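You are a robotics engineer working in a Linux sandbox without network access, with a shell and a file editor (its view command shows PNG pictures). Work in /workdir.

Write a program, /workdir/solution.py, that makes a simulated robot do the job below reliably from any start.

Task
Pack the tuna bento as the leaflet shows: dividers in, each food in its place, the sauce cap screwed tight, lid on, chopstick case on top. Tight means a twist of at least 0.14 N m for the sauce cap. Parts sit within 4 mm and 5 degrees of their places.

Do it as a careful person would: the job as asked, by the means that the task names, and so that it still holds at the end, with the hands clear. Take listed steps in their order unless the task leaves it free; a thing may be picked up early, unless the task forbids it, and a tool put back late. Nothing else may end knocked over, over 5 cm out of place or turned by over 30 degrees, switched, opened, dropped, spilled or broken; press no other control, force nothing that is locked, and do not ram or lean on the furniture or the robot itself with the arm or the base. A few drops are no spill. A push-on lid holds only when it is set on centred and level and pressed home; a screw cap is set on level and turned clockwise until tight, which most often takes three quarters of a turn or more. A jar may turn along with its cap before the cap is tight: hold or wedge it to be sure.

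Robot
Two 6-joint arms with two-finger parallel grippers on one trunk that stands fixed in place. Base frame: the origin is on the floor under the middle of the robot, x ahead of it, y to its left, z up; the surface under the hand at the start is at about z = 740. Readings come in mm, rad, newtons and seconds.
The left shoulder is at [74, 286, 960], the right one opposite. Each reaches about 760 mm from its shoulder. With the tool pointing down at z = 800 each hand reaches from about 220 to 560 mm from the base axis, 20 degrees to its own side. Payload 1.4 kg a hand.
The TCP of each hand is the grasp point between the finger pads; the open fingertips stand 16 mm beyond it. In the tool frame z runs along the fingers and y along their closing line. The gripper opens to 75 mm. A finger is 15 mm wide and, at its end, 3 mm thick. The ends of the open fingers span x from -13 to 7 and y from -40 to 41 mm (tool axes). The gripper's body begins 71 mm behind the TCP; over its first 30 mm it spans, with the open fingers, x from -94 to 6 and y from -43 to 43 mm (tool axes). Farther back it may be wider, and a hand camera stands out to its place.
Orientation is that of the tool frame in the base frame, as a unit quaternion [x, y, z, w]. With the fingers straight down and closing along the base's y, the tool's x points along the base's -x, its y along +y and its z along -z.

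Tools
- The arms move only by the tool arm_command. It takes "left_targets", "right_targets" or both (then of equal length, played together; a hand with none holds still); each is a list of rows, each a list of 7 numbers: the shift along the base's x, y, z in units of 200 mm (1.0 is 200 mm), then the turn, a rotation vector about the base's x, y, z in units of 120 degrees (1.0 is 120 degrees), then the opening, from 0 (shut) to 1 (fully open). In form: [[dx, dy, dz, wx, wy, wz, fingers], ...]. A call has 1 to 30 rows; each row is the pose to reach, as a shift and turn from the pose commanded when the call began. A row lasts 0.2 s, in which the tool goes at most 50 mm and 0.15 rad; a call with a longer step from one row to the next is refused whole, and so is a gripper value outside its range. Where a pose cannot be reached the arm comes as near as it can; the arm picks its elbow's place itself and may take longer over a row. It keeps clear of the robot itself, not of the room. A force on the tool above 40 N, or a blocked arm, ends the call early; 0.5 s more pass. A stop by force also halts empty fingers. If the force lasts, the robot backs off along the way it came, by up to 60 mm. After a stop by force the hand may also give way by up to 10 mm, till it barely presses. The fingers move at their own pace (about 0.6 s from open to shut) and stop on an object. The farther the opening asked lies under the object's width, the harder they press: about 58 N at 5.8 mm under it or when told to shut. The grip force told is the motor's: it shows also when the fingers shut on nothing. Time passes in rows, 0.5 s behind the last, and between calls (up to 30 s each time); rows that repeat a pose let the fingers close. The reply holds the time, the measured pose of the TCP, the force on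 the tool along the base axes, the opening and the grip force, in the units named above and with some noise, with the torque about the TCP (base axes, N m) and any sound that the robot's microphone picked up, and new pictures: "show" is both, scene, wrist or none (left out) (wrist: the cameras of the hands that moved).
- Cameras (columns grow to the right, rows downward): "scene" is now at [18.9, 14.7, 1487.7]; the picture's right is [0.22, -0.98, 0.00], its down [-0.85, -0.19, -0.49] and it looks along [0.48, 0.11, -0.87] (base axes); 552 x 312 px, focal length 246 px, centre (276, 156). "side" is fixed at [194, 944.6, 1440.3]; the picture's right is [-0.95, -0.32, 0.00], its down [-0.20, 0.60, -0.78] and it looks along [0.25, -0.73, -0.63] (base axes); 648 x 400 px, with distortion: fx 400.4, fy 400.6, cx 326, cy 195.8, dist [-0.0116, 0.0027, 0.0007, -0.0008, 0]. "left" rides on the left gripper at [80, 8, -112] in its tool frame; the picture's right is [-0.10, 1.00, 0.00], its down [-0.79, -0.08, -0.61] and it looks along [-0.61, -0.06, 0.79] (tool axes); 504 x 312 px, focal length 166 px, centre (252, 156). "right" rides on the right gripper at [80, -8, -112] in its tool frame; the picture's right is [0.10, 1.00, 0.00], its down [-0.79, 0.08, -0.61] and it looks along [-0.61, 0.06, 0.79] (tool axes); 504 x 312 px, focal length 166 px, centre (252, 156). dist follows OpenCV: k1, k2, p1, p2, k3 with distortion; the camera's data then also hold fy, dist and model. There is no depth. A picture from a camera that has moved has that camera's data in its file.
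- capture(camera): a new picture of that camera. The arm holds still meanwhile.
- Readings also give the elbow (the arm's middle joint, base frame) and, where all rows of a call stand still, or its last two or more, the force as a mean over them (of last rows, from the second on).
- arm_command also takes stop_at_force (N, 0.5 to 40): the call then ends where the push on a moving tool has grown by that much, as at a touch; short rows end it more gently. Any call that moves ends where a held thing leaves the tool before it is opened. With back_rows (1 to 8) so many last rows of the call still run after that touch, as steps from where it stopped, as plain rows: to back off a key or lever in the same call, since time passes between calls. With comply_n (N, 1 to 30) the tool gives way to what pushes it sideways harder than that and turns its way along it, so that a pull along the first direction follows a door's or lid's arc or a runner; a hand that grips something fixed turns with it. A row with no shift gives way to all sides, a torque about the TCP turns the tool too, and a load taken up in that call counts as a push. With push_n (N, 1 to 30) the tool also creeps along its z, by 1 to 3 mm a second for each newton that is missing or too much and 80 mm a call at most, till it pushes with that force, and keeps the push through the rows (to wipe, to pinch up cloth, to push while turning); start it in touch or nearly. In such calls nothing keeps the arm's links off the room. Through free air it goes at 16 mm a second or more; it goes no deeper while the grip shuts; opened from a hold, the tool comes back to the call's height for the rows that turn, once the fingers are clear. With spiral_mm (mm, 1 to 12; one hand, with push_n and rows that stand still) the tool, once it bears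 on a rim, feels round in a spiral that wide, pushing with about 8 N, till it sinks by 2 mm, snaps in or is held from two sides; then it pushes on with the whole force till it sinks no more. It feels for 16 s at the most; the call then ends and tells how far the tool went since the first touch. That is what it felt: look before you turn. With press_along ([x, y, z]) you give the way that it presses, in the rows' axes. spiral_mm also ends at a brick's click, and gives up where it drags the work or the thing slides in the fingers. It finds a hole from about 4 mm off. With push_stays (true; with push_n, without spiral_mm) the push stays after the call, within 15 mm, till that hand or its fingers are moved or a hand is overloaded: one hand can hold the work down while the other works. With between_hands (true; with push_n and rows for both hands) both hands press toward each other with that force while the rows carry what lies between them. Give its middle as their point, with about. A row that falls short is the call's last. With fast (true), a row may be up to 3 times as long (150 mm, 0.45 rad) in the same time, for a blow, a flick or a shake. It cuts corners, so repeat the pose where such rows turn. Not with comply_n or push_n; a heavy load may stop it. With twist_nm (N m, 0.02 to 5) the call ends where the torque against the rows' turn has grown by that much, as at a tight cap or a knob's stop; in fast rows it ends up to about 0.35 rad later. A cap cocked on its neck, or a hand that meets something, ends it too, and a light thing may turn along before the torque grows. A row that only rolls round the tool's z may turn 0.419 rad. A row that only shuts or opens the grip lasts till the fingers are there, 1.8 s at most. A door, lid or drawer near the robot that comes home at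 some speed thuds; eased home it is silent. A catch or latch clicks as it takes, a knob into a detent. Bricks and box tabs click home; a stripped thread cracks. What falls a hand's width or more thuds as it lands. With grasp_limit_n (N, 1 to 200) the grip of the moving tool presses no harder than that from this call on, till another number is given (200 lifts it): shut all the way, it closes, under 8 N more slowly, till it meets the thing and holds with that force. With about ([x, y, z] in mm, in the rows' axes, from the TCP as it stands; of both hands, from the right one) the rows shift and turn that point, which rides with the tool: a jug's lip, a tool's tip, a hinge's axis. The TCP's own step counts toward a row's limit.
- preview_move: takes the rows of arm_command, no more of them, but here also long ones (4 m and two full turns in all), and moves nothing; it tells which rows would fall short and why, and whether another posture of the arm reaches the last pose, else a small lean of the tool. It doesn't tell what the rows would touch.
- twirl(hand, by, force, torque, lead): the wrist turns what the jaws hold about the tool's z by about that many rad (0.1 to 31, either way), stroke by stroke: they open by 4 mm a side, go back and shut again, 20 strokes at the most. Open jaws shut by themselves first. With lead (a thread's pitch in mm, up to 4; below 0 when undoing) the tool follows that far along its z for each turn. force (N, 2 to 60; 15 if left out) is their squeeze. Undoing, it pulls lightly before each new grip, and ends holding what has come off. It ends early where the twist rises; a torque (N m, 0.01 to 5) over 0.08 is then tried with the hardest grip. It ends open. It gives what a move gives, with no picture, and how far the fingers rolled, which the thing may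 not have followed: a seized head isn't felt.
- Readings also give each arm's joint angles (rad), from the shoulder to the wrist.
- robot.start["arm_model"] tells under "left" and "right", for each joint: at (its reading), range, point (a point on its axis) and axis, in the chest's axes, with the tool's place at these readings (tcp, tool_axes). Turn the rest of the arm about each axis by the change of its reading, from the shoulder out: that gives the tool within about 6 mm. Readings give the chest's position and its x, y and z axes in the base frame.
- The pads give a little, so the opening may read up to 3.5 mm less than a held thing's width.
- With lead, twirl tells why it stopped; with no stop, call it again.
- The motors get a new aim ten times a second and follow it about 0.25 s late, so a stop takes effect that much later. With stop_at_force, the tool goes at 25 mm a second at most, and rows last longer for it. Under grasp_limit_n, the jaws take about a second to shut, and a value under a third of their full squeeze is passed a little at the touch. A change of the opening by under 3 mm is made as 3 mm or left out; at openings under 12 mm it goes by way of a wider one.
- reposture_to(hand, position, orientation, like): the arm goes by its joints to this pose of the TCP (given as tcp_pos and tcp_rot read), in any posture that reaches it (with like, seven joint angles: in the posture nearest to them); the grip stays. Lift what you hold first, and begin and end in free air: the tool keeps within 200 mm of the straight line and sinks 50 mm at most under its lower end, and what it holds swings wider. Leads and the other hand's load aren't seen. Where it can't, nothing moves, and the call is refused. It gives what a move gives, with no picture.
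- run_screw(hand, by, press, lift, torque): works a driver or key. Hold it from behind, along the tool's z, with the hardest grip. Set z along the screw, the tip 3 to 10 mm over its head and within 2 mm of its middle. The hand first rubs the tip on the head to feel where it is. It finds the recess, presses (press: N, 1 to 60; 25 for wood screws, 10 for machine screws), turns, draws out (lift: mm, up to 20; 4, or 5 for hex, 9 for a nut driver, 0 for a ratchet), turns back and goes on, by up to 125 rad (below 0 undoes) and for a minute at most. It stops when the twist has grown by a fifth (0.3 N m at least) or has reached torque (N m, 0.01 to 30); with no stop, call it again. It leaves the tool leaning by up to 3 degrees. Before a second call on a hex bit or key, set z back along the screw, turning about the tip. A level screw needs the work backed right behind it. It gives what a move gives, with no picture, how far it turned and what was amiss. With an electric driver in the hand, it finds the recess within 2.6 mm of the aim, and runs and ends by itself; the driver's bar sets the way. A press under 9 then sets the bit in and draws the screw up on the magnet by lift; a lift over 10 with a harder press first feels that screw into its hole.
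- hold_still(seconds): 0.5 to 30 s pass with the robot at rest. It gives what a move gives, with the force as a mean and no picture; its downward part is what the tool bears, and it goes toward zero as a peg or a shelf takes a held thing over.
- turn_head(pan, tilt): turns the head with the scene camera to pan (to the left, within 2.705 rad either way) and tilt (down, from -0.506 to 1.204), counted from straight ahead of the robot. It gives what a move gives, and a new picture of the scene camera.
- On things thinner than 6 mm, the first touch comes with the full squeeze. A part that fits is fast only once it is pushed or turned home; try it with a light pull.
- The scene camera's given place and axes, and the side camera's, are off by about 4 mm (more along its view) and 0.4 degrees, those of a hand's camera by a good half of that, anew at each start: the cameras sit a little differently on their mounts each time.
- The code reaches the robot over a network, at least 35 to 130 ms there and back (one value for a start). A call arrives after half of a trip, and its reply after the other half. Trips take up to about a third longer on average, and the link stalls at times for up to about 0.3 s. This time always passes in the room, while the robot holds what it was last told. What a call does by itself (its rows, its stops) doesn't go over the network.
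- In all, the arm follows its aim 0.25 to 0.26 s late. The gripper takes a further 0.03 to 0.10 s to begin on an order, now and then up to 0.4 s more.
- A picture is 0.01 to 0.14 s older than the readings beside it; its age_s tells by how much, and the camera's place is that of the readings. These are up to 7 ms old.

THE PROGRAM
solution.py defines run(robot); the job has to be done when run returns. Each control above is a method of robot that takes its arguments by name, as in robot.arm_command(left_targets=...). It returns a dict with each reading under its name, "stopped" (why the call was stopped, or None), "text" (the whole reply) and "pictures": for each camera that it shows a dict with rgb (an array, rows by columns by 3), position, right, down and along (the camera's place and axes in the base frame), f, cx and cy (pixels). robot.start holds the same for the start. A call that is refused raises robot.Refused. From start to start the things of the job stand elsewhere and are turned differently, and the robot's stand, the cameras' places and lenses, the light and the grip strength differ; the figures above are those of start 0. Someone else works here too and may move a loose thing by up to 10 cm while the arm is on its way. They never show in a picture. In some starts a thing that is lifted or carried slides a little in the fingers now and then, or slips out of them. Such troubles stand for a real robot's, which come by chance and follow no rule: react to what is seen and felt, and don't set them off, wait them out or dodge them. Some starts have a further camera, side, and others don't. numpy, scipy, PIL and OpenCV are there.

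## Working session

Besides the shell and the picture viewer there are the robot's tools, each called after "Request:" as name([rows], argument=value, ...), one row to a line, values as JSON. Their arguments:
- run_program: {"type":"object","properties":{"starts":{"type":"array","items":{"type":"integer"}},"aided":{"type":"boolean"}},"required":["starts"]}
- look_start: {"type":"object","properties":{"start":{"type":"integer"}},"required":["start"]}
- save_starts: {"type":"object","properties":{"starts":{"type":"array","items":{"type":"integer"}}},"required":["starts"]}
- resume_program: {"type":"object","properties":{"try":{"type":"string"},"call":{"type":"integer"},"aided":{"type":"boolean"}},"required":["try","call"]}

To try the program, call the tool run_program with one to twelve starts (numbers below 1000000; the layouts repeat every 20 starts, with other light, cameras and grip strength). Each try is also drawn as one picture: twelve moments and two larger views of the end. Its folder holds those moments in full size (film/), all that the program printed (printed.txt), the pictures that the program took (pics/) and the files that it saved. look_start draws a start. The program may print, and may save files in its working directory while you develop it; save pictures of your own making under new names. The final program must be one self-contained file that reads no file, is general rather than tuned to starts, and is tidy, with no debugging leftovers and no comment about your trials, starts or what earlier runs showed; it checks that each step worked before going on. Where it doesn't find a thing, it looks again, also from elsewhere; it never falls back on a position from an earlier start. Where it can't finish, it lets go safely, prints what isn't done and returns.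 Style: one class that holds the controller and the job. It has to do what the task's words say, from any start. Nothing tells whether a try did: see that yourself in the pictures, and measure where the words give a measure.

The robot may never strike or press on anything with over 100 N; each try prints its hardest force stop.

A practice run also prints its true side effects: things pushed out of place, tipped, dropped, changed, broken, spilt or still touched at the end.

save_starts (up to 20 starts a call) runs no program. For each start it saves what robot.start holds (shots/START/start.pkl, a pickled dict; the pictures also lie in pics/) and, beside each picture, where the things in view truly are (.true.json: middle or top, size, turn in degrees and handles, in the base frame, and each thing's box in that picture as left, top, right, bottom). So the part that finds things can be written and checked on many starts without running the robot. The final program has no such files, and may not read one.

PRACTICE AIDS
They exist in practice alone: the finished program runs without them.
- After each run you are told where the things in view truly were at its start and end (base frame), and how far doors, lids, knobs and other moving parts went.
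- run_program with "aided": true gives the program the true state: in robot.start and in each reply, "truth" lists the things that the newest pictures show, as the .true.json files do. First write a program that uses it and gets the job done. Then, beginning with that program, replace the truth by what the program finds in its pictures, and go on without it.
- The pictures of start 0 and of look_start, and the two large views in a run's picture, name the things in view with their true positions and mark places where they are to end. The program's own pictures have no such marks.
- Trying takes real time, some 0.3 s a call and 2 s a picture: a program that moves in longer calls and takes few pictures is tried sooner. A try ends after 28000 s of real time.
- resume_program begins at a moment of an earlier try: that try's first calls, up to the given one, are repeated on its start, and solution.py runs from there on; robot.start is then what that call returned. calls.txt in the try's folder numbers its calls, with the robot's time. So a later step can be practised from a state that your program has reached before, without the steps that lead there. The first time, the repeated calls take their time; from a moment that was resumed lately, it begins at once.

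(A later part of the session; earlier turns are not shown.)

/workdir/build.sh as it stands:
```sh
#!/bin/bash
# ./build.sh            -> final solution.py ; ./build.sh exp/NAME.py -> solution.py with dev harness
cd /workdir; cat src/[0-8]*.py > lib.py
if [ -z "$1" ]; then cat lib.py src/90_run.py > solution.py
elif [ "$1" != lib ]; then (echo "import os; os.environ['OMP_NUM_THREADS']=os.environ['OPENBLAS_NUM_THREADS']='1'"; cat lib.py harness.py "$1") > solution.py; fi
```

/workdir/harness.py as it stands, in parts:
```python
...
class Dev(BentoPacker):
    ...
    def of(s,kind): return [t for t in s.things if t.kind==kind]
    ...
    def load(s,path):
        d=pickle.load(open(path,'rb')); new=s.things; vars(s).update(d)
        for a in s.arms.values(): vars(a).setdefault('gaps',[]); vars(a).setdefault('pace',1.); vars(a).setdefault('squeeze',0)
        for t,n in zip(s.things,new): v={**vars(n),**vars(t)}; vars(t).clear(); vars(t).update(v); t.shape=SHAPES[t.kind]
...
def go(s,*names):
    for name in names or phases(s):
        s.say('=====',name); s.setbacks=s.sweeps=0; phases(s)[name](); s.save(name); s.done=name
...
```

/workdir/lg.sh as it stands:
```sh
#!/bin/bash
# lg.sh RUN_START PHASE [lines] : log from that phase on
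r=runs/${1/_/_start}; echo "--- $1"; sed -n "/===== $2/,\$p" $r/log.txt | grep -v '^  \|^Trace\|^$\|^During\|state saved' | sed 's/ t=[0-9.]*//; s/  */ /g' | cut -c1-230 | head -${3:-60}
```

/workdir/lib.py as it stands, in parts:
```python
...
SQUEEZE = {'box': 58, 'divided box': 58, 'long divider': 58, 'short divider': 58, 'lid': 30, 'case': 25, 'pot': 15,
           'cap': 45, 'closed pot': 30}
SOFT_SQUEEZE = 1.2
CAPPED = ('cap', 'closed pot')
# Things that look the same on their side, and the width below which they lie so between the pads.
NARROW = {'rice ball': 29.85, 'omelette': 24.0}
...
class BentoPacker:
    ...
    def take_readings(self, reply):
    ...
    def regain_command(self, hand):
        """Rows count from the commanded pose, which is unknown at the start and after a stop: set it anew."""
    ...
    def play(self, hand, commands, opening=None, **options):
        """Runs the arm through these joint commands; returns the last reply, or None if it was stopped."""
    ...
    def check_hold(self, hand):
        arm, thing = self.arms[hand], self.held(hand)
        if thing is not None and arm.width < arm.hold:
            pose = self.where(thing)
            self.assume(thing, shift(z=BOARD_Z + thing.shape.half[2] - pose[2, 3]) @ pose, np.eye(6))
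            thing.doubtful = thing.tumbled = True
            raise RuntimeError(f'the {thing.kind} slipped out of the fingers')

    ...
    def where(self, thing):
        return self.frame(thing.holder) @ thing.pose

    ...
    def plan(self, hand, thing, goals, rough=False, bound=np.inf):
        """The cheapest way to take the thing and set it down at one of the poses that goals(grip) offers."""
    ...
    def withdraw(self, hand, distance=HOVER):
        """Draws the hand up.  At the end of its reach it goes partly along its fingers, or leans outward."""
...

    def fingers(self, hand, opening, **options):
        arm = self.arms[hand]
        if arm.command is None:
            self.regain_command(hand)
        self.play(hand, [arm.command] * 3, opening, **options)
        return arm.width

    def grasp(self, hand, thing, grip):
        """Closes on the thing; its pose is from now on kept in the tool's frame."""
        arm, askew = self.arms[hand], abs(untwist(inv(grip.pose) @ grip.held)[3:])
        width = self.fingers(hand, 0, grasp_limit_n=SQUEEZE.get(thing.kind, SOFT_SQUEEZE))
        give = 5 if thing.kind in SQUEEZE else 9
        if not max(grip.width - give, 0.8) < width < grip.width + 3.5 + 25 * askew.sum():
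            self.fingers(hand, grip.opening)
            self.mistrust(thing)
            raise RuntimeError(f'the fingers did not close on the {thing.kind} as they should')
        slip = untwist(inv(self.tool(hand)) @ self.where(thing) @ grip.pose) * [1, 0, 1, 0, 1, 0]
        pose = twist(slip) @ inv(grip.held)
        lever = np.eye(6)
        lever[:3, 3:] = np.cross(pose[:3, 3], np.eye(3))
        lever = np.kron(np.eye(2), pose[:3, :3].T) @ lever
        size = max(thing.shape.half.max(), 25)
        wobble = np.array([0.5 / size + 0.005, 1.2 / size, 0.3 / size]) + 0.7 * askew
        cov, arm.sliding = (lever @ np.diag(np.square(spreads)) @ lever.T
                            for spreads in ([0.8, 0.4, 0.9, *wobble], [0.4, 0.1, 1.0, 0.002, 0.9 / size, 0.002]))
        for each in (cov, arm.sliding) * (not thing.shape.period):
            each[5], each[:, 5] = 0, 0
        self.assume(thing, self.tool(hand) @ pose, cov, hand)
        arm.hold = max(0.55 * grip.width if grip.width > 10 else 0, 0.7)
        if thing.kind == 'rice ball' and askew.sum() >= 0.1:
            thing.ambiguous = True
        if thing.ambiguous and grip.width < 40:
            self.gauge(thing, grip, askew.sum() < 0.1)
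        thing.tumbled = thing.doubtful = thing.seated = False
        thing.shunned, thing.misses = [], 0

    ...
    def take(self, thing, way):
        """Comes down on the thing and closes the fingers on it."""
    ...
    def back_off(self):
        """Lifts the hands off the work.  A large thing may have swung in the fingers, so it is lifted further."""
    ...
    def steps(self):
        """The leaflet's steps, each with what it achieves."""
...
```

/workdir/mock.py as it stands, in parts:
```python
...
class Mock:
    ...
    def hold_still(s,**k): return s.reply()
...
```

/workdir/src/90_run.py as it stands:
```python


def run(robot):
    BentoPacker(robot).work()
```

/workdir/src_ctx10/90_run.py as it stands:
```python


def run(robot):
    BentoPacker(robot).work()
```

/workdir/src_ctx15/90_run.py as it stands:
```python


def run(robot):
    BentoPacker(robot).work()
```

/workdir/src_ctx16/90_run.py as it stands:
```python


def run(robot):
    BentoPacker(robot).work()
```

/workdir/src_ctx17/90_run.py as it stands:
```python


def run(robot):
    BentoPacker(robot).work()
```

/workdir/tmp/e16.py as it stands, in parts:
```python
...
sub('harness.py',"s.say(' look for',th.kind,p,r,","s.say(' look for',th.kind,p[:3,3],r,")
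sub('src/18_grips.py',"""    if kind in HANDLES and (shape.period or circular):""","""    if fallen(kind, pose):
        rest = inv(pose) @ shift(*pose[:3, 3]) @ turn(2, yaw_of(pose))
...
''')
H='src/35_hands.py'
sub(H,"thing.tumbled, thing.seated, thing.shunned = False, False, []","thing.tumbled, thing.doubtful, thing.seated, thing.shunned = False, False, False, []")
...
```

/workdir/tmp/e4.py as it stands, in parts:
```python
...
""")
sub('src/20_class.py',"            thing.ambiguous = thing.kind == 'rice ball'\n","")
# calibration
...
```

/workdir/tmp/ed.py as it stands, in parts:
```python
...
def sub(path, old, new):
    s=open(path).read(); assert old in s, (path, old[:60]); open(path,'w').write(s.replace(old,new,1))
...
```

Request:
run_program(starts=[200,202,205,206,209,210,213], aided=true)

```text
start 200: the program ran to its end; ended at 1751 s after 1444 calls; force stops 0; side effects: bento egg1 broken; bento tuna0 broken; bento tuna1 broken; picture: runs/055_start200/film.png
truly, at the start (base frame, mm): bento box middle [547.0, 22.0, 775.0], turned -180.0 degrees; long divider middle [393.0, 70.0, 767.0], turned -90.0 degrees; bento lid middle [427.0, 489.0, 761.0], turned -2.0 degrees; short divider middle [355.0, 70.0, 767.0], turned -90.0 degrees; short divider middle [317.0, 70.0, 767.0], turned -90.0 degrees; rice ball middle [645.0, -111.0, 754.0], turned 19.0 degrees; omelette slice middle [560.0, -255.0, 761.0], turned -90.0 degrees; cucumber roll middle [280.0, -327.0, 758.0], turned -169.0 degrees; rice ball middle [650.0, -187.0, 755.0], turned 32.0 degrees; omelette slice middle [502.0, -339.0, 761.0], turned 98.0 degrees; cucumber roll middle [364.0, -145.0, 762.0], turned 75.0 degrees; seared tuna slice middle [410.0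, -252.0, 758.0], turned -47.0 degrees; seared tuna slice middle [480.0, -215.0, 758.0], turned -90.0 degrees; seared tuna slice middle [560.0, -315.0, 758.0], turned -20.0 degrees; bean cup middle [575.0, -388.0, 757.0], turned -12.0 degrees; ginger cup middle [327.0, -72.0, 763.0], turned -1.0 degrees
truly, at the end (base frame, mm): bento box middle [548.0, 22.0, 775.0], turned -180.0 degrees; long divider middle [393.0, 70.0, 767.0], turned -90.0 degrees; bento lid middle [427.0, 489.0, 761.0], turned -2.0 degrees; short divider middle [355.0, 70.0, 767.0], turned -90.0 degrees; short divider middle [317.0, 70.0, 767.0], turned -90.0 degrees; rice ball middle [645.0, -111.0, 754.0], turned 19.0 degrees; omelette slice middle [561.0, -263.0, 761.0], turned -87.0 degrees; cucumber roll middle [276.0, -327.0, 757.0], turned -164.0 degrees; rice ball middle [650.0, -187.0, 755.0], turned 32.0 degrees; omelette slice middle [500.0, -336.0, 761.0], turned 97.0 degrees; cucumber roll middle [364.0, -145.0, 762.0], turned 76.0 degrees; seared tuna slice middle [414.0, -263.0, 758.0], turned -47.0 degrees; seared tuna slice middle [464.0, -205.0, 758.0], turned -92.0 degrees; seared tuna slice middle [564.0, -310.0, 758.0], turned -18.0 degrees; bean cup middle [575.0, -387.0, 753.0], turned -15.0 degrees; ginger cup middle [327.0, -72.0, 763.0], turned -1.0 degrees
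[1444] t=1751 done survey  real 2358 cpu 47

start 202: the program ran to its end; ended at 1633 s after 1428 calls; force stops 0; side effects: bento tuna2 broken; picture: runs/055_start202/film.png
truly, at the start (base frame, mm): bento box middle [511.0, 63.0, 775.0], turned 166.0 degrees; long divider middle [343.0, 20.0, 767.0], turned -90.0 degrees; bento lid middle [440.0, 440.0, 761.0], turned 128.0 degrees; short divider middle [305.0, 20.0, 767.0], turned -90.0 degrees; short divider middle [267.0, 20.0, 767.0], turned -90.0 degrees; rice ball middle [586.0, -246.0, 754.0], turned -179.0 degrees; omelette slice middle [506.0, -267.0, 761.0], turned -69.0 degrees; cucumber roll middle [288.0, -438.0, 756.0], turned 46.0 degrees; rice ball middle [502.0, -103.0, 764.0], turned -106.0 degrees; omelette slice middle [540.0, -323.0, 761.0], turned -22.0 degrees; cucumber roll middle [419.0, -438.0, 756.0], turned -163.0 degrees; seared tuna slice middle [252.0, -195.0, 758.0], turned 42.0 degrees; seared tuna slice middle [388.0, -266.0, 758.0], turned 99.0 degrees; seared tuna slice middle [415.0, -386.0, 758.0], turned 88.0 degrees; bean cup middle [275.0, -375.0, 763.0], turned -39.0 degrees; ginger cup middle [352.0, -336.0, 763.0], turned -116.0 degrees
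truly, at the end (base frame, mm): bento box middle [512.0, 63.0, 775.0], turned 166.0 degrees; long divider middle [343.0, 20.0, 767.0], turned -90.0 degrees; bento lid middle [440.0, 440.0, 761.0], turned 128.0 degrees; short divider middle [305.0, 20.0, 767.0], turned -90.0 degrees; short divider middle [267.0, 20.0, 767.0], turned -90.0 degrees; rice ball middle [586.0, -246.0, 754.0], turned -179.0 degrees; omelette slice middle [504.0, -281.0, 761.0], turned -67.0 degrees; cucumber roll middle [289.0, -436.0, 752.0], turned 45.0 degrees; rice ball middle [502.0, -103.0, 764.0], turned -106.0 degrees; omelette slice middle [541.0, -336.0, 761.0], turned -24.0 degrees; cucumber roll middle [420.0, -436.0, 752.0], turned -165.0 degrees; seared tuna slice middle [254.0, -187.0, 758.0], turned 40.0 degrees; seared tuna slice middle [377.0, -266.0, 758.0], turned 97.0 degrees; seared tuna slice middle [412.0, -382.0, 758.0], turned 87.0 degrees; bean cup middle [275.0, -375.0, 763.0], turned -39.0 degrees; ginger cup middle [352.0, -336.0, 763.0], turned -116.0 degrees
[1428] t=1632 done survey  real 2118 cpu 38

start 205: the program ran to its end; ended at 1797 s after 1514 calls; force stops 0; side effects: bento egg0 broken; bento egg1 broken; bento tuna0 broken; picture: runs/055_start205/film.png
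truly, at the start (base frame, mm): bento box middle [636.0, 55.0, 775.0], turned -81.0 degrees; long divider middle [443.0, 70.0, 767.0], turned -90.0 degrees; bento lid middle [483.0, 439.0, 761.0], turned 9.0 degrees; short divider middle [405.0, 70.0, 767.0], turned -90.0 degrees; short divider middle [367.0, 70.0, 767.0], turned -90.0 degrees; rice ball middle [610.0, -161.0, 764.0], turned 117.0 degrees; omelette slice middle [637.0, -243.0, 761.0], turned -17.0 degrees; cucumber roll middle [367.0, -297.0, 762.0], turned 114.0 degrees; rice ball middle [687.0, -306.0, 760.0], turned 68.0 degrees; omelette slice middle [610.0, -315.0, 761.0], turned -90.0 degrees; cucumber roll middle [645.0, -381.0, 758.0], turned 115.0 degrees; seared tuna slice middle [373.0, -55.0, 758.0], turned -73.0 degrees; seared tuna slice middle [530.0, -215.0, 758.0], turned -90.0 degrees; seared tuna slice middle [531.0, -306.0, 758.0], turned -148.0 degrees; bean cup middle [487.0, -108.0, 763.0], turned -155.0 degrees; ginger cup middle [437.0, -385.0, 758.0], turned 140.0 degrees
truly, at the end (base frame, mm): bento box middle [640.0, 55.0, 775.0], turned -81.0 degrees; long divider middle [443.0, 70.0, 767.0], turned -90.0 degrees; bento lid middle [483.0, 439.0, 761.0], turned 9.0 degrees; short divider middle [405.0, 70.0, 767.0], turned -90.0 degrees; short divider middle [367.0, 70.0, 767.0], turned -90.0 degrees; rice ball middle [610.0, -161.0, 764.0], turned 117.0 degrees; omelette slice middle [635.0, -241.0, 761.0], turned -12.0 degrees; cucumber roll middle [367.0, -297.0, 762.0], turned 114.0 degrees; rice ball middle [694.0, -306.0, 759.0], turned 68.0 degrees; omelette slice middle [611.0, -302.0, 761.0], turned -91.0 degrees; cucumber roll middle [657.0, -450.0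, 752.0], turned 116.0 degrees; seared tuna slice middle [369.0, -42.0, 758.0], turned -76.0 degrees; seared tuna slice middle [530.0, -224.0, 758.0], turned -90.0 degrees; seared tuna slice middle [531.0, -290.0, 758.0], turned -149.0 degrees; bean cup middle [487.0, -108.0, 763.0], turned -155.0 degrees; ginger cup middle [437.0, -388.0, 757.0], turned 137.0 degrees
[1514] t=1797 done survey  real 2730 cpu 40

start 206: the program ran to its end; ended at 1735 s after 1402 calls; force stops 0; side effects: bento tuna1 broken; bento tuna2 broken; picture: runs/055_start206/film.png
truly, at the start (base frame, mm): bento box middle [565.0, 139.0, 777.0], turned -91.0 degrees; long divider middle [438.0, 140.0, 767.0], turned -91.0 degrees; bento lid middle [603.0, 518.0, 761.0], turned 32.0 degrees; short divider middle [400.0, 140.0, 767.0], turned -91.0 degrees; short divider middle [362.0, 141.0, 767.0], turned -91.0 degrees; rice ball middle [677.0, -285.0, 760.0], turned -68.0 degrees; omelette slice middle [496.0, -279.0, 761.0], turned -54.0 degrees; cucumber roll middle [488.0, -116.0, 762.0], turned -118.0 degrees; rice ball middle [694.0, 53.0, 754.0], turned 68.0 degrees; omelette slice middle [603.0, -273.0, 761.0], turned 148.0 degrees; cucumber roll middle [309.0, -259.0, 755.0], turned 85.0 degrees; seared tuna slice middle [501.0, -53.0, 758.0], turned -125.0 degrees; seared tuna slice middle [614.0, -195.0, 758.0], turned 66.0 degrees; seared tuna slice middle [546.0, -171.0, 758.0], turned -4.0 degrees; bean cup middle [358.0, -192.0, 763.0], turned -67.0 degrees; ginger cup middle [400.0, -262.0, 763.0], turned -169.0 degrees
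truly, at the end (base frame, mm): bento box middle [566.0, 139.0, 777.0], turned -91.0 degrees; long divider middle [439.0, 140.0, 767.0], turned -91.0 degrees; bento lid middle [603.0, 519.0, 761.0], turned 32.0 degrees; short divider middle [401.0, 140.0, 767.0], turned -91.0 degrees; short divider middle [363.0, 141.0, 767.0], turned -91.0 degrees; rice ball middle [682.0, -285.0, 759.0], turned -73.0 degrees; omelette slice middle [509.0, -283.0, 761.0], turned -50.0 degrees; cucumber roll middle [488.0, -115.0, 762.0], turned -118.0 degrees; rice ball middle [694.0, 53.0, 754.0], turned 68.0 degrees; omelette slice middle [609.0, -282.0, 761.0], turned 147.0 degrees; cucumber roll middle [309.0, -259.0, 755.0], turned 85.0 degrees; seared tuna slice middle [488.0, -36.0, 758.0], turned -124.0 degrees; seared tuna slice middle [615.0, -186.0, 758.0], turned 66.0 degrees; seared tuna slice middle [554.0, -177.0, 758.0], turned -6.0 degrees; bean cup middle [359.0, -192.0, 763.0], turned -67.0 degrees; ginger cup middle [400.0, -262.0, 763.0], turned -169.0 degrees
[1402] t=1735 done survey  real 2476 cpu 34

start 209: the program ran to its end; ended at 1808 s after 1502 calls; force stops 0; side effects: bento tuna0 broken; picture: runs/055_start209/film.png
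truly, at the start (base frame, mm): bento box middle [594.0, 48.0, 777.0], turned 93.0 degrees; long divider middle [443.0, 20.0, 767.0], turned -90.0 degrees; bento lid middle [535.0, 408.0, 761.0], turned 70.0 degrees; short divider middle [405.0, 20.0, 767.0], turned -90.0 degrees; short divider middle [367.0, 20.0, 767.0], turned -90.0 degrees; rice ball middle [703.0, -304.0, 754.0], turned 133.0 degrees; omelette slice middle [610.0, -305.0, 761.0], turned -90.0 degrees; cucumber roll middle [367.0, -351.0, 762.0], turned -24.0 degrees; rice ball middle [558.0, -446.0, 755.0], turned -78.0 degrees; omelette slice middle [610.0, -365.0, 761.0], turned -90.0 degrees; cucumber roll middle [363.0, -148.0, 762.0], turned -31.0 degrees; seared tuna slice middle [439.0, -235.0, 758.0], turned 55.0 degrees; seared tuna slice middle [595.0, -262.0, 758.0], turned -70.0 degrees; seared tuna slice middle [531.0, -348.0, 758.0], turned -28.0 degrees; bean cup middle [657.0, -435.0, 758.0], turned 76.0 degrees; ginger cup middle [364.0, -214.0, 763.0], turned 103.0 degrees
truly, at the end (base frame, mm): bento box middle [594.0, 48.0, 777.0], turned 93.0 degrees; long divider middle [443.0, 20.0, 767.0], turned -90.0 degrees; bento lid middle [535.0, 408.0, 761.0], turned 70.0 degrees; short divider middle [405.0, 20.0, 767.0], turned -90.0 degrees; short divider middle [367.0, 20.0, 767.0], turned -90.0 degrees; rice ball middle [703.0, -304.0, 754.0], turned 133.0 degrees; omelette slice middle [615.0, -305.0, 761.0], turned -87.0 degrees; cucumber roll middle [367.0, -351.0, 762.0], turned -24.0 degrees; rice ball middle [558.0, -446.0, 755.0], turned -78.0 degrees; omelette slice middle [614.0, -365.0, 761.0], turned -90.0 degrees; cucumber roll middle [363.0, -148.0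, 762.0], turned -31.0 degrees; seared tuna slice middle [439.0, -222.0, 758.0], turned 57.0 degrees; seared tuna slice middle [589.0, -258.0, 758.0], turned -71.0 degrees; seared tuna slice middle [528.0, -360.0, 758.0], turned -29.0 degrees; bean cup middle [657.0, -438.0, 757.0], turned 74.0 degrees; ginger cup middle [364.0, -214.0, 763.0], turned 103.0 degrees
[1502] t=1808 done survey  real 2613 cpu 37

start 210: the program ran to its end; ended at 1805 s after 1547 calls; force stops 0; side effects: bento tuna0 broken; picture: runs/055_start210/film.png
truly, at the start (base frame, mm): bento box middle [625.0, 52.0, 777.0], turned -91.0 degrees; long divider middle [498.0, 53.0, 767.0], turned -91.0 degrees; bento lid middle [534.0, 442.0, 761.0], turned 82.0 degrees; short divider middle [460.0, 53.0, 767.0], turned -91.0 degrees; short divider middle [422.0, 54.0, 767.0], turned -91.0 degrees; rice ball middle [643.0, -121.0, 764.0], turned 156.0 degrees; omelette slice middle [560.0, -352.0, 761.0], turned 30.0 degrees; cucumber roll middle [383.0, -68.0, 758.0], turned -99.0 degrees; rice ball middle [738.0, -346.0, 754.0], turned 3.0 degrees; omelette slice middle [625.0, -345.0, 761.0], turned 129.0 degrees; cucumber roll middle [480.0, -173.0, 762.0], turned -135.0 degrees; seared tuna slice middle [579.0, -129.0, 758.0], turned -114.0 degrees; seared tuna slice middle [553.0, -285.0, 758.0], turned 39.0 degrees; seared tuna slice middle [653.0, -281.0, 758.0], turned 8.0 degrees; bean cup middle [443.0, -258.0, 763.0], turned -95.0 degrees; ginger cup middle [392.0, -255.0, 763.0], turned 175.0 degrees
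truly, at the end (base frame, mm): bento box middle [625.0, 51.0, 777.0], turned -91.0 degrees; long divider middle [498.0, 53.0, 767.0], turned -91.0 degrees; bento lid middle [534.0, 441.0, 761.0], turned 82.0 degrees; short divider middle [460.0, 53.0, 767.0], turned -91.0 degrees; short divider middle [422.0, 54.0, 767.0], turned -91.0 degrees; rice ball middle [643.0, -121.0, 764.0], turned 156.0 degrees; omelette slice middle [571.0, -344.0, 761.0], turned 30.0 degrees; cucumber roll middle [379.0, -68.0, 757.0], turned -104.0 degrees; rice ball middle [738.0, -346.0, 754.0], turned 3.0 degrees; omelette slice middle [635.0, -348.0, 761.0], turned 129.0 degrees; cucumber roll middle [481.0, -173.0, 762.0], turned -135.0 degrees; seared tuna slice middle [570.0, -113.0, 758.0], turned -115.0 degrees; seared tuna slice middle [553.0, -273.0, 758.0], turned 39.0 degrees; seared tuna slice middle [685.0, -350.0, 758.0], turned 1.0 degrees; bean cup middle [444.0, -259.0, 763.0], turned -95.0 degrees; ginger cup middle [393.0, -255.0, 763.0], turned 175.0 degrees
[1547] t=1805 done survey  real 2903 cpu 38

start 213: the program ran to its end; ended at 1731 s after 1393 calls; force stops 0; side effects: none; picture: runs/055_start213/film.png
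truly, at the start (base frame, mm): bento box middle [506.0, 69.0, 775.0], turned -13.0 degrees; long divider middle [343.0, 20.0, 767.0], turned -90.0 degrees; bento lid middle [418.0, 441.0, 761.0], turned -178.0 degrees; short divider middle [305.0, 20.0, 767.0], turned -90.0 degrees; short divider middle [267.0, 20.0, 767.0], turned -90.0 degrees; rice ball middle [596.0, -368.0, 755.0], turned 5.0 degrees; omelette slice middle [486.0, -332.0, 761.0], turned 89.0 degrees; cucumber roll middle [440.0, -143.0, 762.0], turned -164.0 degrees; rice ball middle [602.0, -179.0, 754.0], turned -78.0 degrees; omelette slice middle [517.0, -395.0, 761.0], turned -95.0 degrees; cucumber roll middle [357.0, -343.0, 762.0], turned 163.0 degrees; seared tuna slice middle [369.0, -142.0, 758.0], turned 101.0 degrees; seared tuna slice middle [430.0, -265.0, 758.0], turned -90.0 degrees; seared tuna slice middle [430.0, -325.0, 758.0], turned -90.0 degrees; bean cup middle [287.0, -280.0, 763.0], turned 65.0 degrees; ginger cup middle [427.0, -433.0, 758.0], turned 48.0 degrees
truly, at the end (base frame, mm): bento box middle [508.0, 69.0, 775.0], turned -13.0 degrees; long divider middle [343.0, 20.0, 767.0], turned -90.0 degrees; bento lid middle [418.0, 441.0, 761.0], turned -178.0 degrees; short divider middle [305.0, 20.0, 767.0], turned -90.0 degrees; short divider middle [267.0, 20.0, 767.0], turned -90.0 degrees; rice ball middle [596.0, -368.0, 755.0], turned 5.0 degrees; omelette slice middle [489.0, -338.0, 761.0], turned 86.0 degrees; cucumber roll middle [441.0, -143.0, 762.0], turned -164.0 degrees; rice ball middle [602.0, -179.0, 754.0], turned -78.0 degrees; omelette slice middle [518.0, -386.0, 761.0], turned -95.0 degrees; cucumber roll middle [358.0, -343.0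, 762.0], turned 163.0 degrees; seared tuna slice middle [356.0, -135.0, 758.0], turned 98.0 degrees; seared tuna slice middle [424.0, -265.0, 758.0], turned -90.0 degrees; seared tuna slice middle [424.0, -383.0, 758.0], turned -91.0 degrees; bean cup middle [288.0, -280.0, 763.0], turned 65.0 degrees; ginger cup middle [427.0, -436.0, 757.0], turned 43.0 degrees
[1393] t=1731 done survey  real 2755 cpu 41
```

```bash
cd /workdir && cat > tmp/g9.py <<'E'
import pickle,glob,re,numpy as np,sys
np.set_printoptions(precision=1,suppress=True,linewidth=220)
R=[]
for d in sorted(glob.glob('/workdir/runs/%s_*'%sys.argv[1])):
    for f in sorted(glob.glob(d+'/grip*.pkl')): R.append(pickle.load(open(f,'rb')))
for mode in sorted({r[1] for r in R}):
    tot=loose=0; ev=[]
    for n,m,kind,W,hand,o in R:
        if m!=mode: continue
        t=np.where(o[:,6]>.6,o[:,5]+o[:,6]/3.2,o[:,5]-.8); lev=np.median(t[:5]) if abs(np.median(t[:5])-W)<.8 else W
        hit=[i for i in range(len(t)-2) if t[i:i+4].max()<lev-.9]
        k=hit[0] if hit else len(t); tot+=k; loose+=(o[:k,3]<.7).sum()
        if hit: ev.append(f'   {n} {kind[:4]}{int(W)} rep {k} ->{np.median(t[-4:]):.1f} '+' '.join(str(o[i,[1,2,3,4,5,6]]) for i in range(max(k-1,0),k+1)))
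    print('mode',mode,'grips',tot,'loose',loose,'events',len(ev)); print('\n'.join(ev))
E
python tmp/g9.py 055
```

```text
mode 0 grips 465 loose 16 events 2
   200 tuna44 rep 51 ->39.2 [ 1.  43.7  2.5  1.2 43.7  2.2] [ 1.7 35.7 16.5  2.  42.9  0. ]
   205 omel42 rep 51 ->39.1 [ 1.2 42.2  0.7  1.2 42.2  1.5] [ 1.9 35.5 27.2  2.  40.3  0. ]
mode 1 grips 232 loose 10 events 8
   200 tuna44 rep 1 ->40.6 [ 1.4 42.2  5.7  1.7 38.4 18.7] [ 1.2 41.8  0.1  1.2 41.8  0.1]
   202 omel42 rep 28 ->39.2 [ 1.5 39.2  8.6  2.4 37.1 17.8] [ 1.1 40.2  1.1  1.2 40.2  0.9]
   205 omel26 rep 30 ->23.2 [ 1.6 24.4  9.2  1.3 24.8  6.5] [ 1.4 25.9  1.2  1.4 25.2  0.1]
   206 omel42 rep 9 ->39.3 [ 1.3 41.1  2.8  1.2 41.1  2.6] [ 1.3 40.   6.1  2.2 37.7  6. ]
   209 omel26 rep 13 ->24.3 [ 1.2 24.   7.3  1.3 24.   6.1] [ 1.4 25.2  0.   1.2 25.2  0.4]
   210 omel42 rep 8 ->40.3 [ 1.3 40.   5.4  1.7 37.5 17.8] [ 1.3 39.7  1.5  1.2 39.7  2. ]
   213 tuna44 rep 10 ->41.9 [ 1.4 43.1  2.4  1.2 43.1  3.9] [ 1.2 42.3  6.2  1.8 39.2  1.3]
   213 tuna44 rep 1 ->43.3 [ 1.4 43.1  3.2  1.3 43.1  2. ] [ 1.6 42.   6.4  1.7 40.9  6.1]
mode 2 grips 358 loose 30 events 7
   200 omel42 rep 12 ->40.5 [ 1.4 40.7  3.3  1.2 40.7  3.4] [ 1.2 40.3  7.1  1.7 38.8  6.7]
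   202 tuna44 rep 38 ->41.7 [ 1.1 42.7  2.6  1.2 42.7  2. ] [ 1.2 42.   6.   1.7 40.2  5.6]
   206 omel42 rep 13 ->39.0 [ 1.5 40.   5.8  1.2 40.   5.8] [ 1.1 40.   5.6  1.7 36.9  3.9]
   206 tuna44 rep 27 ->41.1 [ 1.2 43.7  0.1  1.3 43.7  0.1] [ 1.2 41.9  0.3  1.3 41.9  0.4]
   209 tuna44 rep 10 ->41.6 [ 1.2 42.   6.3  1.9 38.8 18.7] [ 1.  41.2  1.4  1.9 41.2  1.1]
   210 omel42 rep 48 ->39.5 [ 1.2 41.9  0.9  1.2 41.9  0.8] [ 1.1 41.2 11.2  1.8 37.8  6.9]
   213 tuna44 rep 12 ->41.4 [ 1.3 42.8  1.   1.2 42.8  1.6] [ 1.1 42.3  2.2  1.2 42.3  2.2]
mode 3 grips 124 loose 6 events 7
   200 omel42 rep 7 ->37.5 [ 1.5 39.5  8.8  2.5 37.2 18.2] [ 1.2 40.7  0.2  1.7 37.6  6.6]
   202 tuna44 rep 24 ->37.4 [ 1.4 42.   5.   2.  42.   5.7] [ 1.6 41.6  7.5  2.4 38.5  4. ]
   205 tuna44 rep 17 ->40.6 [ 1.2 43.3  0.6  1.2 40.  20.2] [ 1.3 42.2  1.8  1.2 42.2  1.9]
   206 tuna44 rep 14 ->38.7 [ 1.  40.8  1.1  1.8 37.7 20.3] [ 1.2 42.4  0.   1.3 39.5  1.5]
   209 tuna44 rep 7 ->40.9 [ 1.2 41.6  2.9  1.2 41.6  3.9] [ 1.4 42.8  0.8  3.7 40.8  6.3]
   210 tuna44 rep 46 ->39.1 [ 1.5 43.1  3.4  1.2 43.1  2.5] [ 2.  41.5  8.2  2.5 38.8  6.7]
   213 omel42 rep 9 ->40.0 [ 1.3 40.9  1.2  1.2 40.9  1.7] [ 1.2 40.9  0.8  1.2 40.9  0.5]
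```

```bash
cd /workdir && cat > tmp/g10.py <<'E'
import pickle,glob,re,numpy as np,sys
np.set_printoptions(precision=2,suppress=True,linewidth=220)
def load(r): return [pickle.load(open(f,'rb')) for f in sorted(glob.glob('/workdir/runs/%s_*/grip*.pkl'%r))]
for run,modes in (('053',(2,)),('053',(3,)),('053',(1,)),('055',(0,1,3))):
    X=[]
    for n,m,kind,W,hand,o in load(run):
        if m not in modes or W<40: continue
        t=o[:,2]+o[:,3]/3.2; ok=(abs(t-W)<.7)&(o[:,3]<9); X+=list(np.c_[o[ok,0]-W,W-o[ok,2],o[ok,1]])
    X=np.array(X); P=np.arange(.6,4,.02); A=[abs(((X[:,1]-X[:,1].mean())*np.exp(2j*np.pi*X[:,0]/p)).mean())/X[:,1].std() for p in P]
    print(run,modes,len(X),'best period %.2f amp %.2f'%(P[np.argmax(A)],max(A)),'noise %.2f'%len(X)**-.5,'compression pct',np.percentile(X[:,1],[1,10,50,90,99]))
    b=np.round(X[:,0]*2)/2; print('  ',[(float(v),round(float(X[b==v,1].mean()),1),round(float(X[b==v,1].std()),1)) for v in np.unique(b) if (b==v).sum()>5])
E
python tmp/g10.py
```

```text
053 (2,) 198 best period 1.46 amp 0.17 noise 0.07 compression pct [-0.1   0.2   1.2   1.9   2.41]
   [(6.0, 1.3, 0.9), (6.5, 1.1, 0.7), (7.0, 1.4, 0.7), (7.5, 1.5, 0.3), (8.0, 1.0, 0.4), (8.5, 0.9, 0.4), (9.0, 1.1, 0.7)]
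053 (3,) 204 best period 2.66 amp 0.17 noise 0.07 compression pct [0.3 0.7 1.4 2.  2.4]
   [(6.0, 1.3, 0.6), (6.5, 1.6, 0.5), (7.0, 1.6, 0.4), (7.5, 1.4, 0.3), (8.0, 1.1, 0.5), (8.5, 1.5, 0.6), (9.0, 1.2, 0.6)]
053 (1,) 153 best period 3.14 amp 0.35 noise 0.08 compression pct [0.   0.3  0.8  1.4  2.54]
   [(7.5, 0.9, 0.0), (8.0, 0.7, 0.2), (8.5, 0.5, 0.3), (17.0, 0.9, 0.2), (17.5, 0.7, 0.4), (18.0, 0.4, 0.3), (18.5, 0.7, 0.7), (19.0, 1.4, 0.9), (19.5, 1.1, 0.3), (20.0, 1.0, 0.6), (20.5, 0.6, 0.4)]
055 (0, 1, 3) 653 best period 3.18 amp 0.29 noise 0.04 compression pct [-0.1  0.3  1.   1.8  2.4]
   [(7.0, 1.3, 0.8), (7.5, 1.2, 0.4), (8.0, 0.9, 0.4), (8.5, 0.7, 0.4), (9.0, 1.0, 0.7), (9.5, 1.0, 0.7), (10.0, 1.5, 0.6), (10.5, 1.3, 0.4), (11.0, 1.0, 0.4), (11.5, 0.8, 0.5), (12.0, 0.7, 0.7), (12.5, 0.7, 0.4)]
```

```bash
cd /workdir && ls runs/055_start200 | head -30; grep -l -i broken runs/04[3-7]_*/*.txt 2>/dev/null | head; cat > tmp/g11.py <<'E'
import pickle,glob,numpy as np
np.set_printoptions(precision=2,suppress=True,linewidth=220)
def stream(p):
    f=open(p,'rb')
    while True:
        try: yield pickle.load(f)
        except Exception: return
Z=[];texts=set()
for d in sorted(glob.glob('/workdir/runs/052_*')):
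    for n,name,kw,r in stream(d+'/calls.pkl'):
        if 'left_width' in r and r['left_width']>74: Z.append(r['left_grip_force'])
        if r.get('stopped'): texts.add(''.join(c for c in r['stopped'] if not c.isdigit())[:110])
print(len(Z),np.percentile(Z,[50,90,99,99.9,100])); print(*texts,sep='\n')
R=[pickle.load(open(f,'rb')) for f in sorted(glob.glob('/workdir/runs/055_*/grip*.pkl'))]
o=np.vstack([r[5] for r in R if r[1]==0]); k=(o[:,2]==o[:,5])&(o[:,3]>1)&(o[:,3]<7); print('noise',(o[k,3]-o[k,6]).std()/1.414, 'F pct',np.percentile(o[:,3],[5,10,20,30,50,90]), 'late',(o[:,2]-o[:,5]>.5).mean())
E
python tmp/g11.py; grep -h "GRIP" runs/047_*/log.txt | grep -E "roll|rice|cup" | cut -c1-100 | head -14
```

```text
calls.pkl
calls.txt
film
film.png
grip10.pkl
grip6.pkl
grip7.pkl
grip8.pkl
grip9.pkl
log.txt
obs.pkl
pics
printed.txt
solution.py
survey.stamp
survey.state
2849 [0.1 0.1 0.2 0.2 0.3]
stopped (left hand): the held thing left the tool; the commanded pose is now the measured one
stopped in row  (right hand): the held thing left the tool; the commanded pose is now the measured one
stopped in row  (left hand): the torque grew by the amount asked; the commanded pose is now the measured one
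stopped in row  (left hand): the held thing left the tool; the commanded pose is now the measured one
stopped in row  (left hand): the force on the tool passed its limit at  N (the readings are from after the sto
noise 0.291096053993051 F pct [0.5  0.84 1.4  2.   2.8  5.5 ] late 0.014141414141414142
GRIP 1.2 roll 32.0 w [27.  29.3 30.4] F [0.5 1.3 2.1 4.7 5.5] dent 0.3 
GRIP 2 roll 32.0 w [22.2 26.6 30.1] F [ 1.   1.9  2.5 12.8 21.3] dent 3.3 11:25.6/21.3 17:24.2/12.5 
GRIP 1.2 roll 32.0 w [25.5 29.1 30.3] F [ 0.4  1.   1.6  4.7 15.5] dent 0.6 31:25.5/15.5
GRIP 1.2 ginger cup 35.0 w [33.6 33.9 34.2] F [0.6 1.6 5.  5.8 6. ] dent 0.7 
GRIP 1.2 bean cup 35.0 w [30.3 31.5 33. ] F [0.6 1.2 2.7 5.5 6.3] dent 1.4 
GRIP 2 bean cup 35.0 w [29.7 31.1 33.7] F [ 0.8  2.7  5.3  6.7 22.3] dent 2.3 29:29.7/22.3
GRIP 1.2 roll 32.0 w [25.6 29.1 30.4] F [0.5 0.9 1.4 3.2 3.3] dent 1.0 
GRIP 1.2 roll 32.0 w [26.8 29.4 30.8] F [0.2 1.1 1.4 3.1 3.8] dent -0.2 
GRIP 1.2 bean cup 35.0 w [31.1 32.2 33.5] F [0.  1.5 3.1 5.7 6.2] dent 1.1 
```

```bash
cd /workdir && cat > exp/g7.py <<'E'
class Done(Exception): pass
def experiment(s):
    s.quiet=True; go(s,'survey'); seen={}
    def grasp(hand,th,g):
        arm=s.arms[hand]; lim=[24,12][seen.get(th.kind[-3:],0)]; seen[th.kind[-3:]]=1; out=[]
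        for l in (1.2,1.2,lim,lim,1.2,1.2):
            s.fingers(hand,0,grasp_limit_n=l); out.append('%.1f/%.1f'%(arm.width,arm.squeeze)); s.fingers(hand,g.opening)
        print('GRIP',th.kind,s.where(th)[:3,3],g.width,lim,*out); raise Done
    s.grasp=grasp
    for th in s.of('rice ball')+s.of('roll')+s.of('ginger cup')+s.of('bean cup'):
        try:
            if th.pose is None: continue
            ways=[w for w in [s.plan(h,th,lambda g:(s.where(th)[None],np.array([0.])),False,12) for h in ['right','left']] if w]
            if not ways: continue
            w=min(ways,key=lambda w:w.cost); s.take(th,w)
        except Done: s.withdraw(w.hand)
        except RuntimeError as e: print(e); s.setbacks=0; s.back_off()
E
./build.sh exp/g7.py
```

```text
(no output)
```

Request:
run_program(starts=[211], aided=true)

```text
start 211: the program ran to its end; ended at 339 s after 172 calls; force stops 0; side effects: bento roll1 broken; picture: runs/056_start211/film.png
truly, at the start (base frame, mm): bento box middle [568.0, 113.0, 775.0], turned 92.0 degrees; long divider middle [393.0, 120.0, 767.0], turned -90.0 degrees; bento lid middle [480.0, 498.0, 761.0], turned -75.0 degrees; short divider middle [355.0, 120.0, 767.0], turned -90.0 degrees; short divider middle [317.0, 120.0, 767.0], turned -90.0 degrees; rice ball middle [560.0, -75.0, 764.0], turned -90.0 degrees; omelette slice middle [557.0, -168.0, 761.0], turned 162.0 degrees; cucumber roll middle [338.0, -261.0, 762.0], turned -6.0 degrees; rice ball middle [657.0, -124.0, 755.0], turned 20.0 degrees; omelette slice middle [560.0, -265.0, 761.0], turned -90.0 degrees; cucumber roll middle [345.0, -126.0, 762.0], turned 2.0 degrees; seared tuna slice middle [333.0, -64.0, 758.0], turned 95.0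 degrees; seared tuna slice middle [480.0, -165.0, 758.0], turned -90.0 degrees; seared tuna slice middle [503.0, -233.0, 758.0], turned 159.0 degrees; bean cup middle [484.0, -95.0, 763.0], turned -132.0 degrees; ginger cup middle [424.0, -218.0, 763.0], turned 95.0 degrees
truly, at the end (base frame, mm): bento box middle [568.0, 113.0, 775.0], turned 92.0 degrees; long divider middle [393.0, 120.0, 767.0], turned -90.0 degrees; bento lid middle [480.0, 498.0, 761.0], turned -75.0 degrees; short divider middle [355.0, 120.0, 767.0], turned -90.0 degrees; short divider middle [317.0, 120.0, 767.0], turned -90.0 degrees; rice ball middle [560.0, -77.0, 764.0], turned -89.0 degrees; omelette slice middle [557.0, -168.0, 761.0], turned 162.0 degrees; cucumber roll middle [339.0, -259.0, 762.0], turned -1.0 degrees; rice ball middle [690.0, -202.0, 755.0], turned -28.0 degrees; omelette slice middle [560.0, -265.0, 761.0], turned -90.0 degrees; cucumber roll middle [342.0, -126.0, 762.0], turned 12.0 degrees; seared tuna slice middle [333.0, -64.0, 758.0], turned 95.0 degrees; seared tuna slice middle [480.0, -165.0, 758.0], turned -90.0 degrees; seared tuna slice middle [503.0, -233.0, 758.0], turned 159.0 degrees; bean cup middle [483.0, -95.0, 763.0], turned -133.0 degrees; ginger cup middle [423.0, -218.0, 763.0], turned 95.0 degrees
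[172] t=339 done survey  real 310 cpu 25
```

```bash
cd /workdir && grep GRIP runs/056_*/log.txt
```

```text
GRIP rice ball [575.7 -59.9 764.6] 31.0 24 30.4/2.8 30.1/4.1 28.1/19.8 27.8/20.6 29.4/3.8 29.4/4.1
GRIP roll [ 358.9 -116.   761.7] 32.0 24 30.6/1.5 29.9/1.4 20.7/15.9 18.9/18.8 19.8/4.3 21.6/3.2
GRIP roll [ 356.1 -252.   761.7] 32.0 12 29.9/1.1 29.2/1.3 25.5/8.3 25.3/8.5 24.2/16.7 26.9/1.8
GRIP ginger cup [ 441.5 -206.5  763.2] 35.0 24 33.8/5.8 33.8/5.7 33.1/20.6 33.1/20.0 33.8/3.6 33.8/5.1
GRIP bean cup [499.1 -81.7 763.1] 35.0 12 32.9/1.4 33.4/1.5 31.3/11.2 31.3/10.5 32.2/5.2 33.4/0.7
```

```bash
cd /workdir && cp -r src src_ctx18 && cat tmp/ed.py && cat > tmp/e1.py <<'E'
from ed import *
sub('18_grips',"SOFT_SQUEEZE = 1.2\n","SOFT_SQUEEZE = 1.2\nTENDER = ('tuna', 'omelette')\n")
sub('35_hands','''    def fingers(self, hand, opening, **options):
        arm = self.arms[hand]
        if arm.command is None:
            self.regain_command(hand)
        self.play(hand, [arm.command] * 3, opening, **options)
        return arm.width
''','''    def fingers(self, hand, opening, rows=3, **options):
        arm = self.arms[hand]
        if arm.command is None:
            self.regain_command(hand)
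        self.play(hand, [arm.command] * rows, opening, **options)
        return arm.width

    def nip(self, hand, grip):
        """Closes on a tender food and returns its width, or 0.  The fingers may lurch past their force limit,
        so they are never sent far below the width at which they may meet it."""
        arm, opening = self.arms[hand], grip.width
        for _ in range(10):
            opening = min(opening, min(arm.width, grip.width) - 1.2)
            for rows in (1, 2):
                self.fingers(hand, opening, rows, grasp_limit_n=1)
                if arm.squeeze > 1:
                    return arm.width
            opening = min(opening, arm.width - 1.2)
            self.fingers(hand, min(opening + 9.2, grip.opening))
        return 0
''')
sub('35_hands','''        arm, opening = self.arms[hand], grip.width
        for _ in range(10):
            opening = min(opening, min(arm.width, grip.width) - 1.2)
''','''        arm, opening = self.arms[hand], grip.width - 1.2
        for _ in range(10):
''')
sub('35_hands','''        width = self.fingers(hand, 0, grasp_limit_n=SQUEEZE.get(thing.kind, SOFT_SQUEEZE))
''','''        width = (self.nip(hand, grip) if thing.kind in TENDER
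                 else self.fingers(hand, 0, grasp_limit_n=SQUEEZE.get(thing.kind, SOFT_SQUEEZE)))
''')
sub('20_class','''        if thing is not None and arm.width < arm.hold:
''','''        slack = lambda: thing.kind in TENDER and arm.squeeze < 0.35
        if thing is not None and slack():
            self.take_readings(self.robot.hold_still(seconds=0.5))
        if thing is not None and (slack() or arm.width < arm.hold):
''')
E
(cd tmp && python e1.py) && ./build.sh lib && ./lg.sh 052_606 rice 60 | grep -v 'torque\|REFUSED' | cut -c1-200
```

```text
import os; os.chdir('/workdir')
def sub(path, old, new):
    s=open(path).read(); assert old in s, (path, old[:60]); open(path,'w').write(s.replace(old,new,1))
def between(path, a, b, new):
    s=open(path).read(); i=s.index(a); j=s.index(b,i) if b else len(s); open(path,'w').write(s[:i]+new+s[j:])Traceback (most recent call last):
  File "/workdir/tmp/e1.py", line 2, in <module>
    sub('18_grips',"SOFT_SQUEEZE = 1.2\n","SOFT_SQUEEZE = 1.2\nTENDER = ('tuna', 'omelette')\n")
    ~~~^^^^^^^^^^^^^^^^^^^^^^^^^^^^^^^^^^^^^^^^^^^^^^^^^^^^^^^^^^^^^^^^^^^^^^^^^^^^^^^^^^^^^^^^^
  File "/workdir/tmp/ed.py", line 3, in sub
    s=open(path).read(); assert old in s, (path, old[:60]); open(path,'w').write(s.replace(old,new,1))
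      ~~~~^^^^^^
FileNotFoundError: [Errno 2] No such file or directory: '18_grips'
```

```bash
cd /workdir && cat > tmp/ed.py <<'E'
import os; os.chdir('/workdir')
P=lambda p: p if '/' in p or p.endswith('.py') else f'src/{p}.py'
def sub(path, old, new):
    path=P(path); s=open(path).read(); assert old in s, (path, old[:60]); open(path,'w').write(s.replace(old,new,1))
def between(path, a, b, new):
    path=P(path); s=open(path).read(); i=s.index(a); j=s.index(b,i) if b else len(s); open(path,'w').write(s[:i]+new+s[j:])
E
(cd tmp && python e1.py) && ./build.sh lib && ./lg.sh 052_606 rice 60 | grep -v 'torque\|REFUSED' | cut -c1-200
```

```text
--- 052_606
[538] ===== rice
[538] PICK rice ball left [691.7 29.3 754.5] tilt 0 tool tilt 47 askew 0 open 51/31 cost 3.8/5.9 -> [ 346.5 -131.7 765.2] yaw -30 tilt 2
[570] grasp miss [-0.6 -0.2 1.6 0.1 -0.1 0.3] width 30.4 force 2.2
[571] arm_command {'stopped': 'stopped in row 8 (left hand): the held thing left the tool; the commanded pose is now the measured one'}
placing the rice ball: the rice ball slipped out of the fingers
[571] setback 1
[572] reposture_to {'stopped': 'stopped (left hand): the held thing left the tool; the commanded pose is now the measured one'}
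[578] look for rice ball [669.9 41.7 764.5] 30 from 573 0.61 tilt 20
[578] PICK rice ball left [671.8 41.3 762.1] tilt 20 tool tilt 41 askew 25 open 44/31 cost 9.8/14.8 -> [384.6 130.7 771.8] yaw 129 tilt 18
placing the rice ball: the left hand was stopped on its way
[606] setback 2
[607] PICK rice ball left [672.2 40.7 762.4] tilt 21 tool tilt 38 askew 25 open 50/31 cost 11.1/16.1 -> [384.6 130.7 771.4] yaw 129 tilt 18
placing the rice ball: the left hand was stopped on its way
[635] setback 3
[636] PICK rice ball left [672.4 40.7 762.4] tilt 22 tool tilt 40 askew 37 open 44/31 cost 13.4/17.2 -> [384.6 130.7 770.5] yaw 150 tilt 16
[671] grasp miss [-3. 0.6 -0.5 0.5 -1.3 0.4] width 44.2 force 0.1
placing the rice ball: the fingers did not close on the rice ball as they should
[671] setback 4
[676] look for rice ball [672.3 40.7 762.9] 30 from 672 0.67 tilt 14
[676] PICK rice ball left [678.4 34.7 760. ] tilt 14 tool tilt 42 askew 33 open 41/31 cost 7.5/10.0 -> [384.6 130.7 766. ] yaw 110 tilt 4
[698] GAUGE rice ball 36.8 31.0 []
[698] grasp miss [0.8 4.7 1.9 0.1 1.6 0.7] width 36.3 force 2.2
[699] arm_command {'stopped': 'stopped in row 5 (left hand): the held thing left the tool; the commanded pose is now the measured one'}
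placing the rice ball: the rice ball slipped out of the fingers
[699] setback 5
[706] look for rice ball [667.4 46.7 764.5] 30 from 701 0.61 tilt 19
[706] PICK rice ball left [672.8 37.2 761.8] tilt 19 tool tilt 38 askew 16 open 40/31 cost 8.7/11.7 -> [434.9 -52.3 766.3] yaw 69 tilt 4
[712] see rice ball FAILED 0.20 0.40
[721] see rice ball FAILED -0.05 0.54
[721] see rice ball FAILED 0.10 0.55
[730] see rice ball FAILED 0.05 0.37
placing the rice ball: the left hand was stopped on its way
[738] setback 6
placing the rice ball: no hand can take the rice ball
[739] setback 7
[744] look for rice ball [672.7 35.5 762.9] 30 from 740 0.62 tilt 19
[744] PICK rice ball left [671.7 37.5 761.7] tilt 19 tool tilt 38 askew 16 open 40/31 cost 10.0/12.8 -> [444.6 127.5 766.3] yaw 69 tilt 4
placing the rice ball: the left hand was stopped on its way
[748] setback 8
[749] PICK rice ball left [672.2 36.9 762.1] tilt 19 tool tilt 37 askew 17 open 40/31 cost 13.6/17.0 -> [462.1 6.3 766.3] yaw 109 tilt 4
placing the rice ball: the left hand was stopped on its way
[759] setback 9
placing the rice ball: no hand can take the rice ball
[760] setback 10
RuntimeError: no hand can take the rice ball
KeyError: 'too many setbacks'
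```

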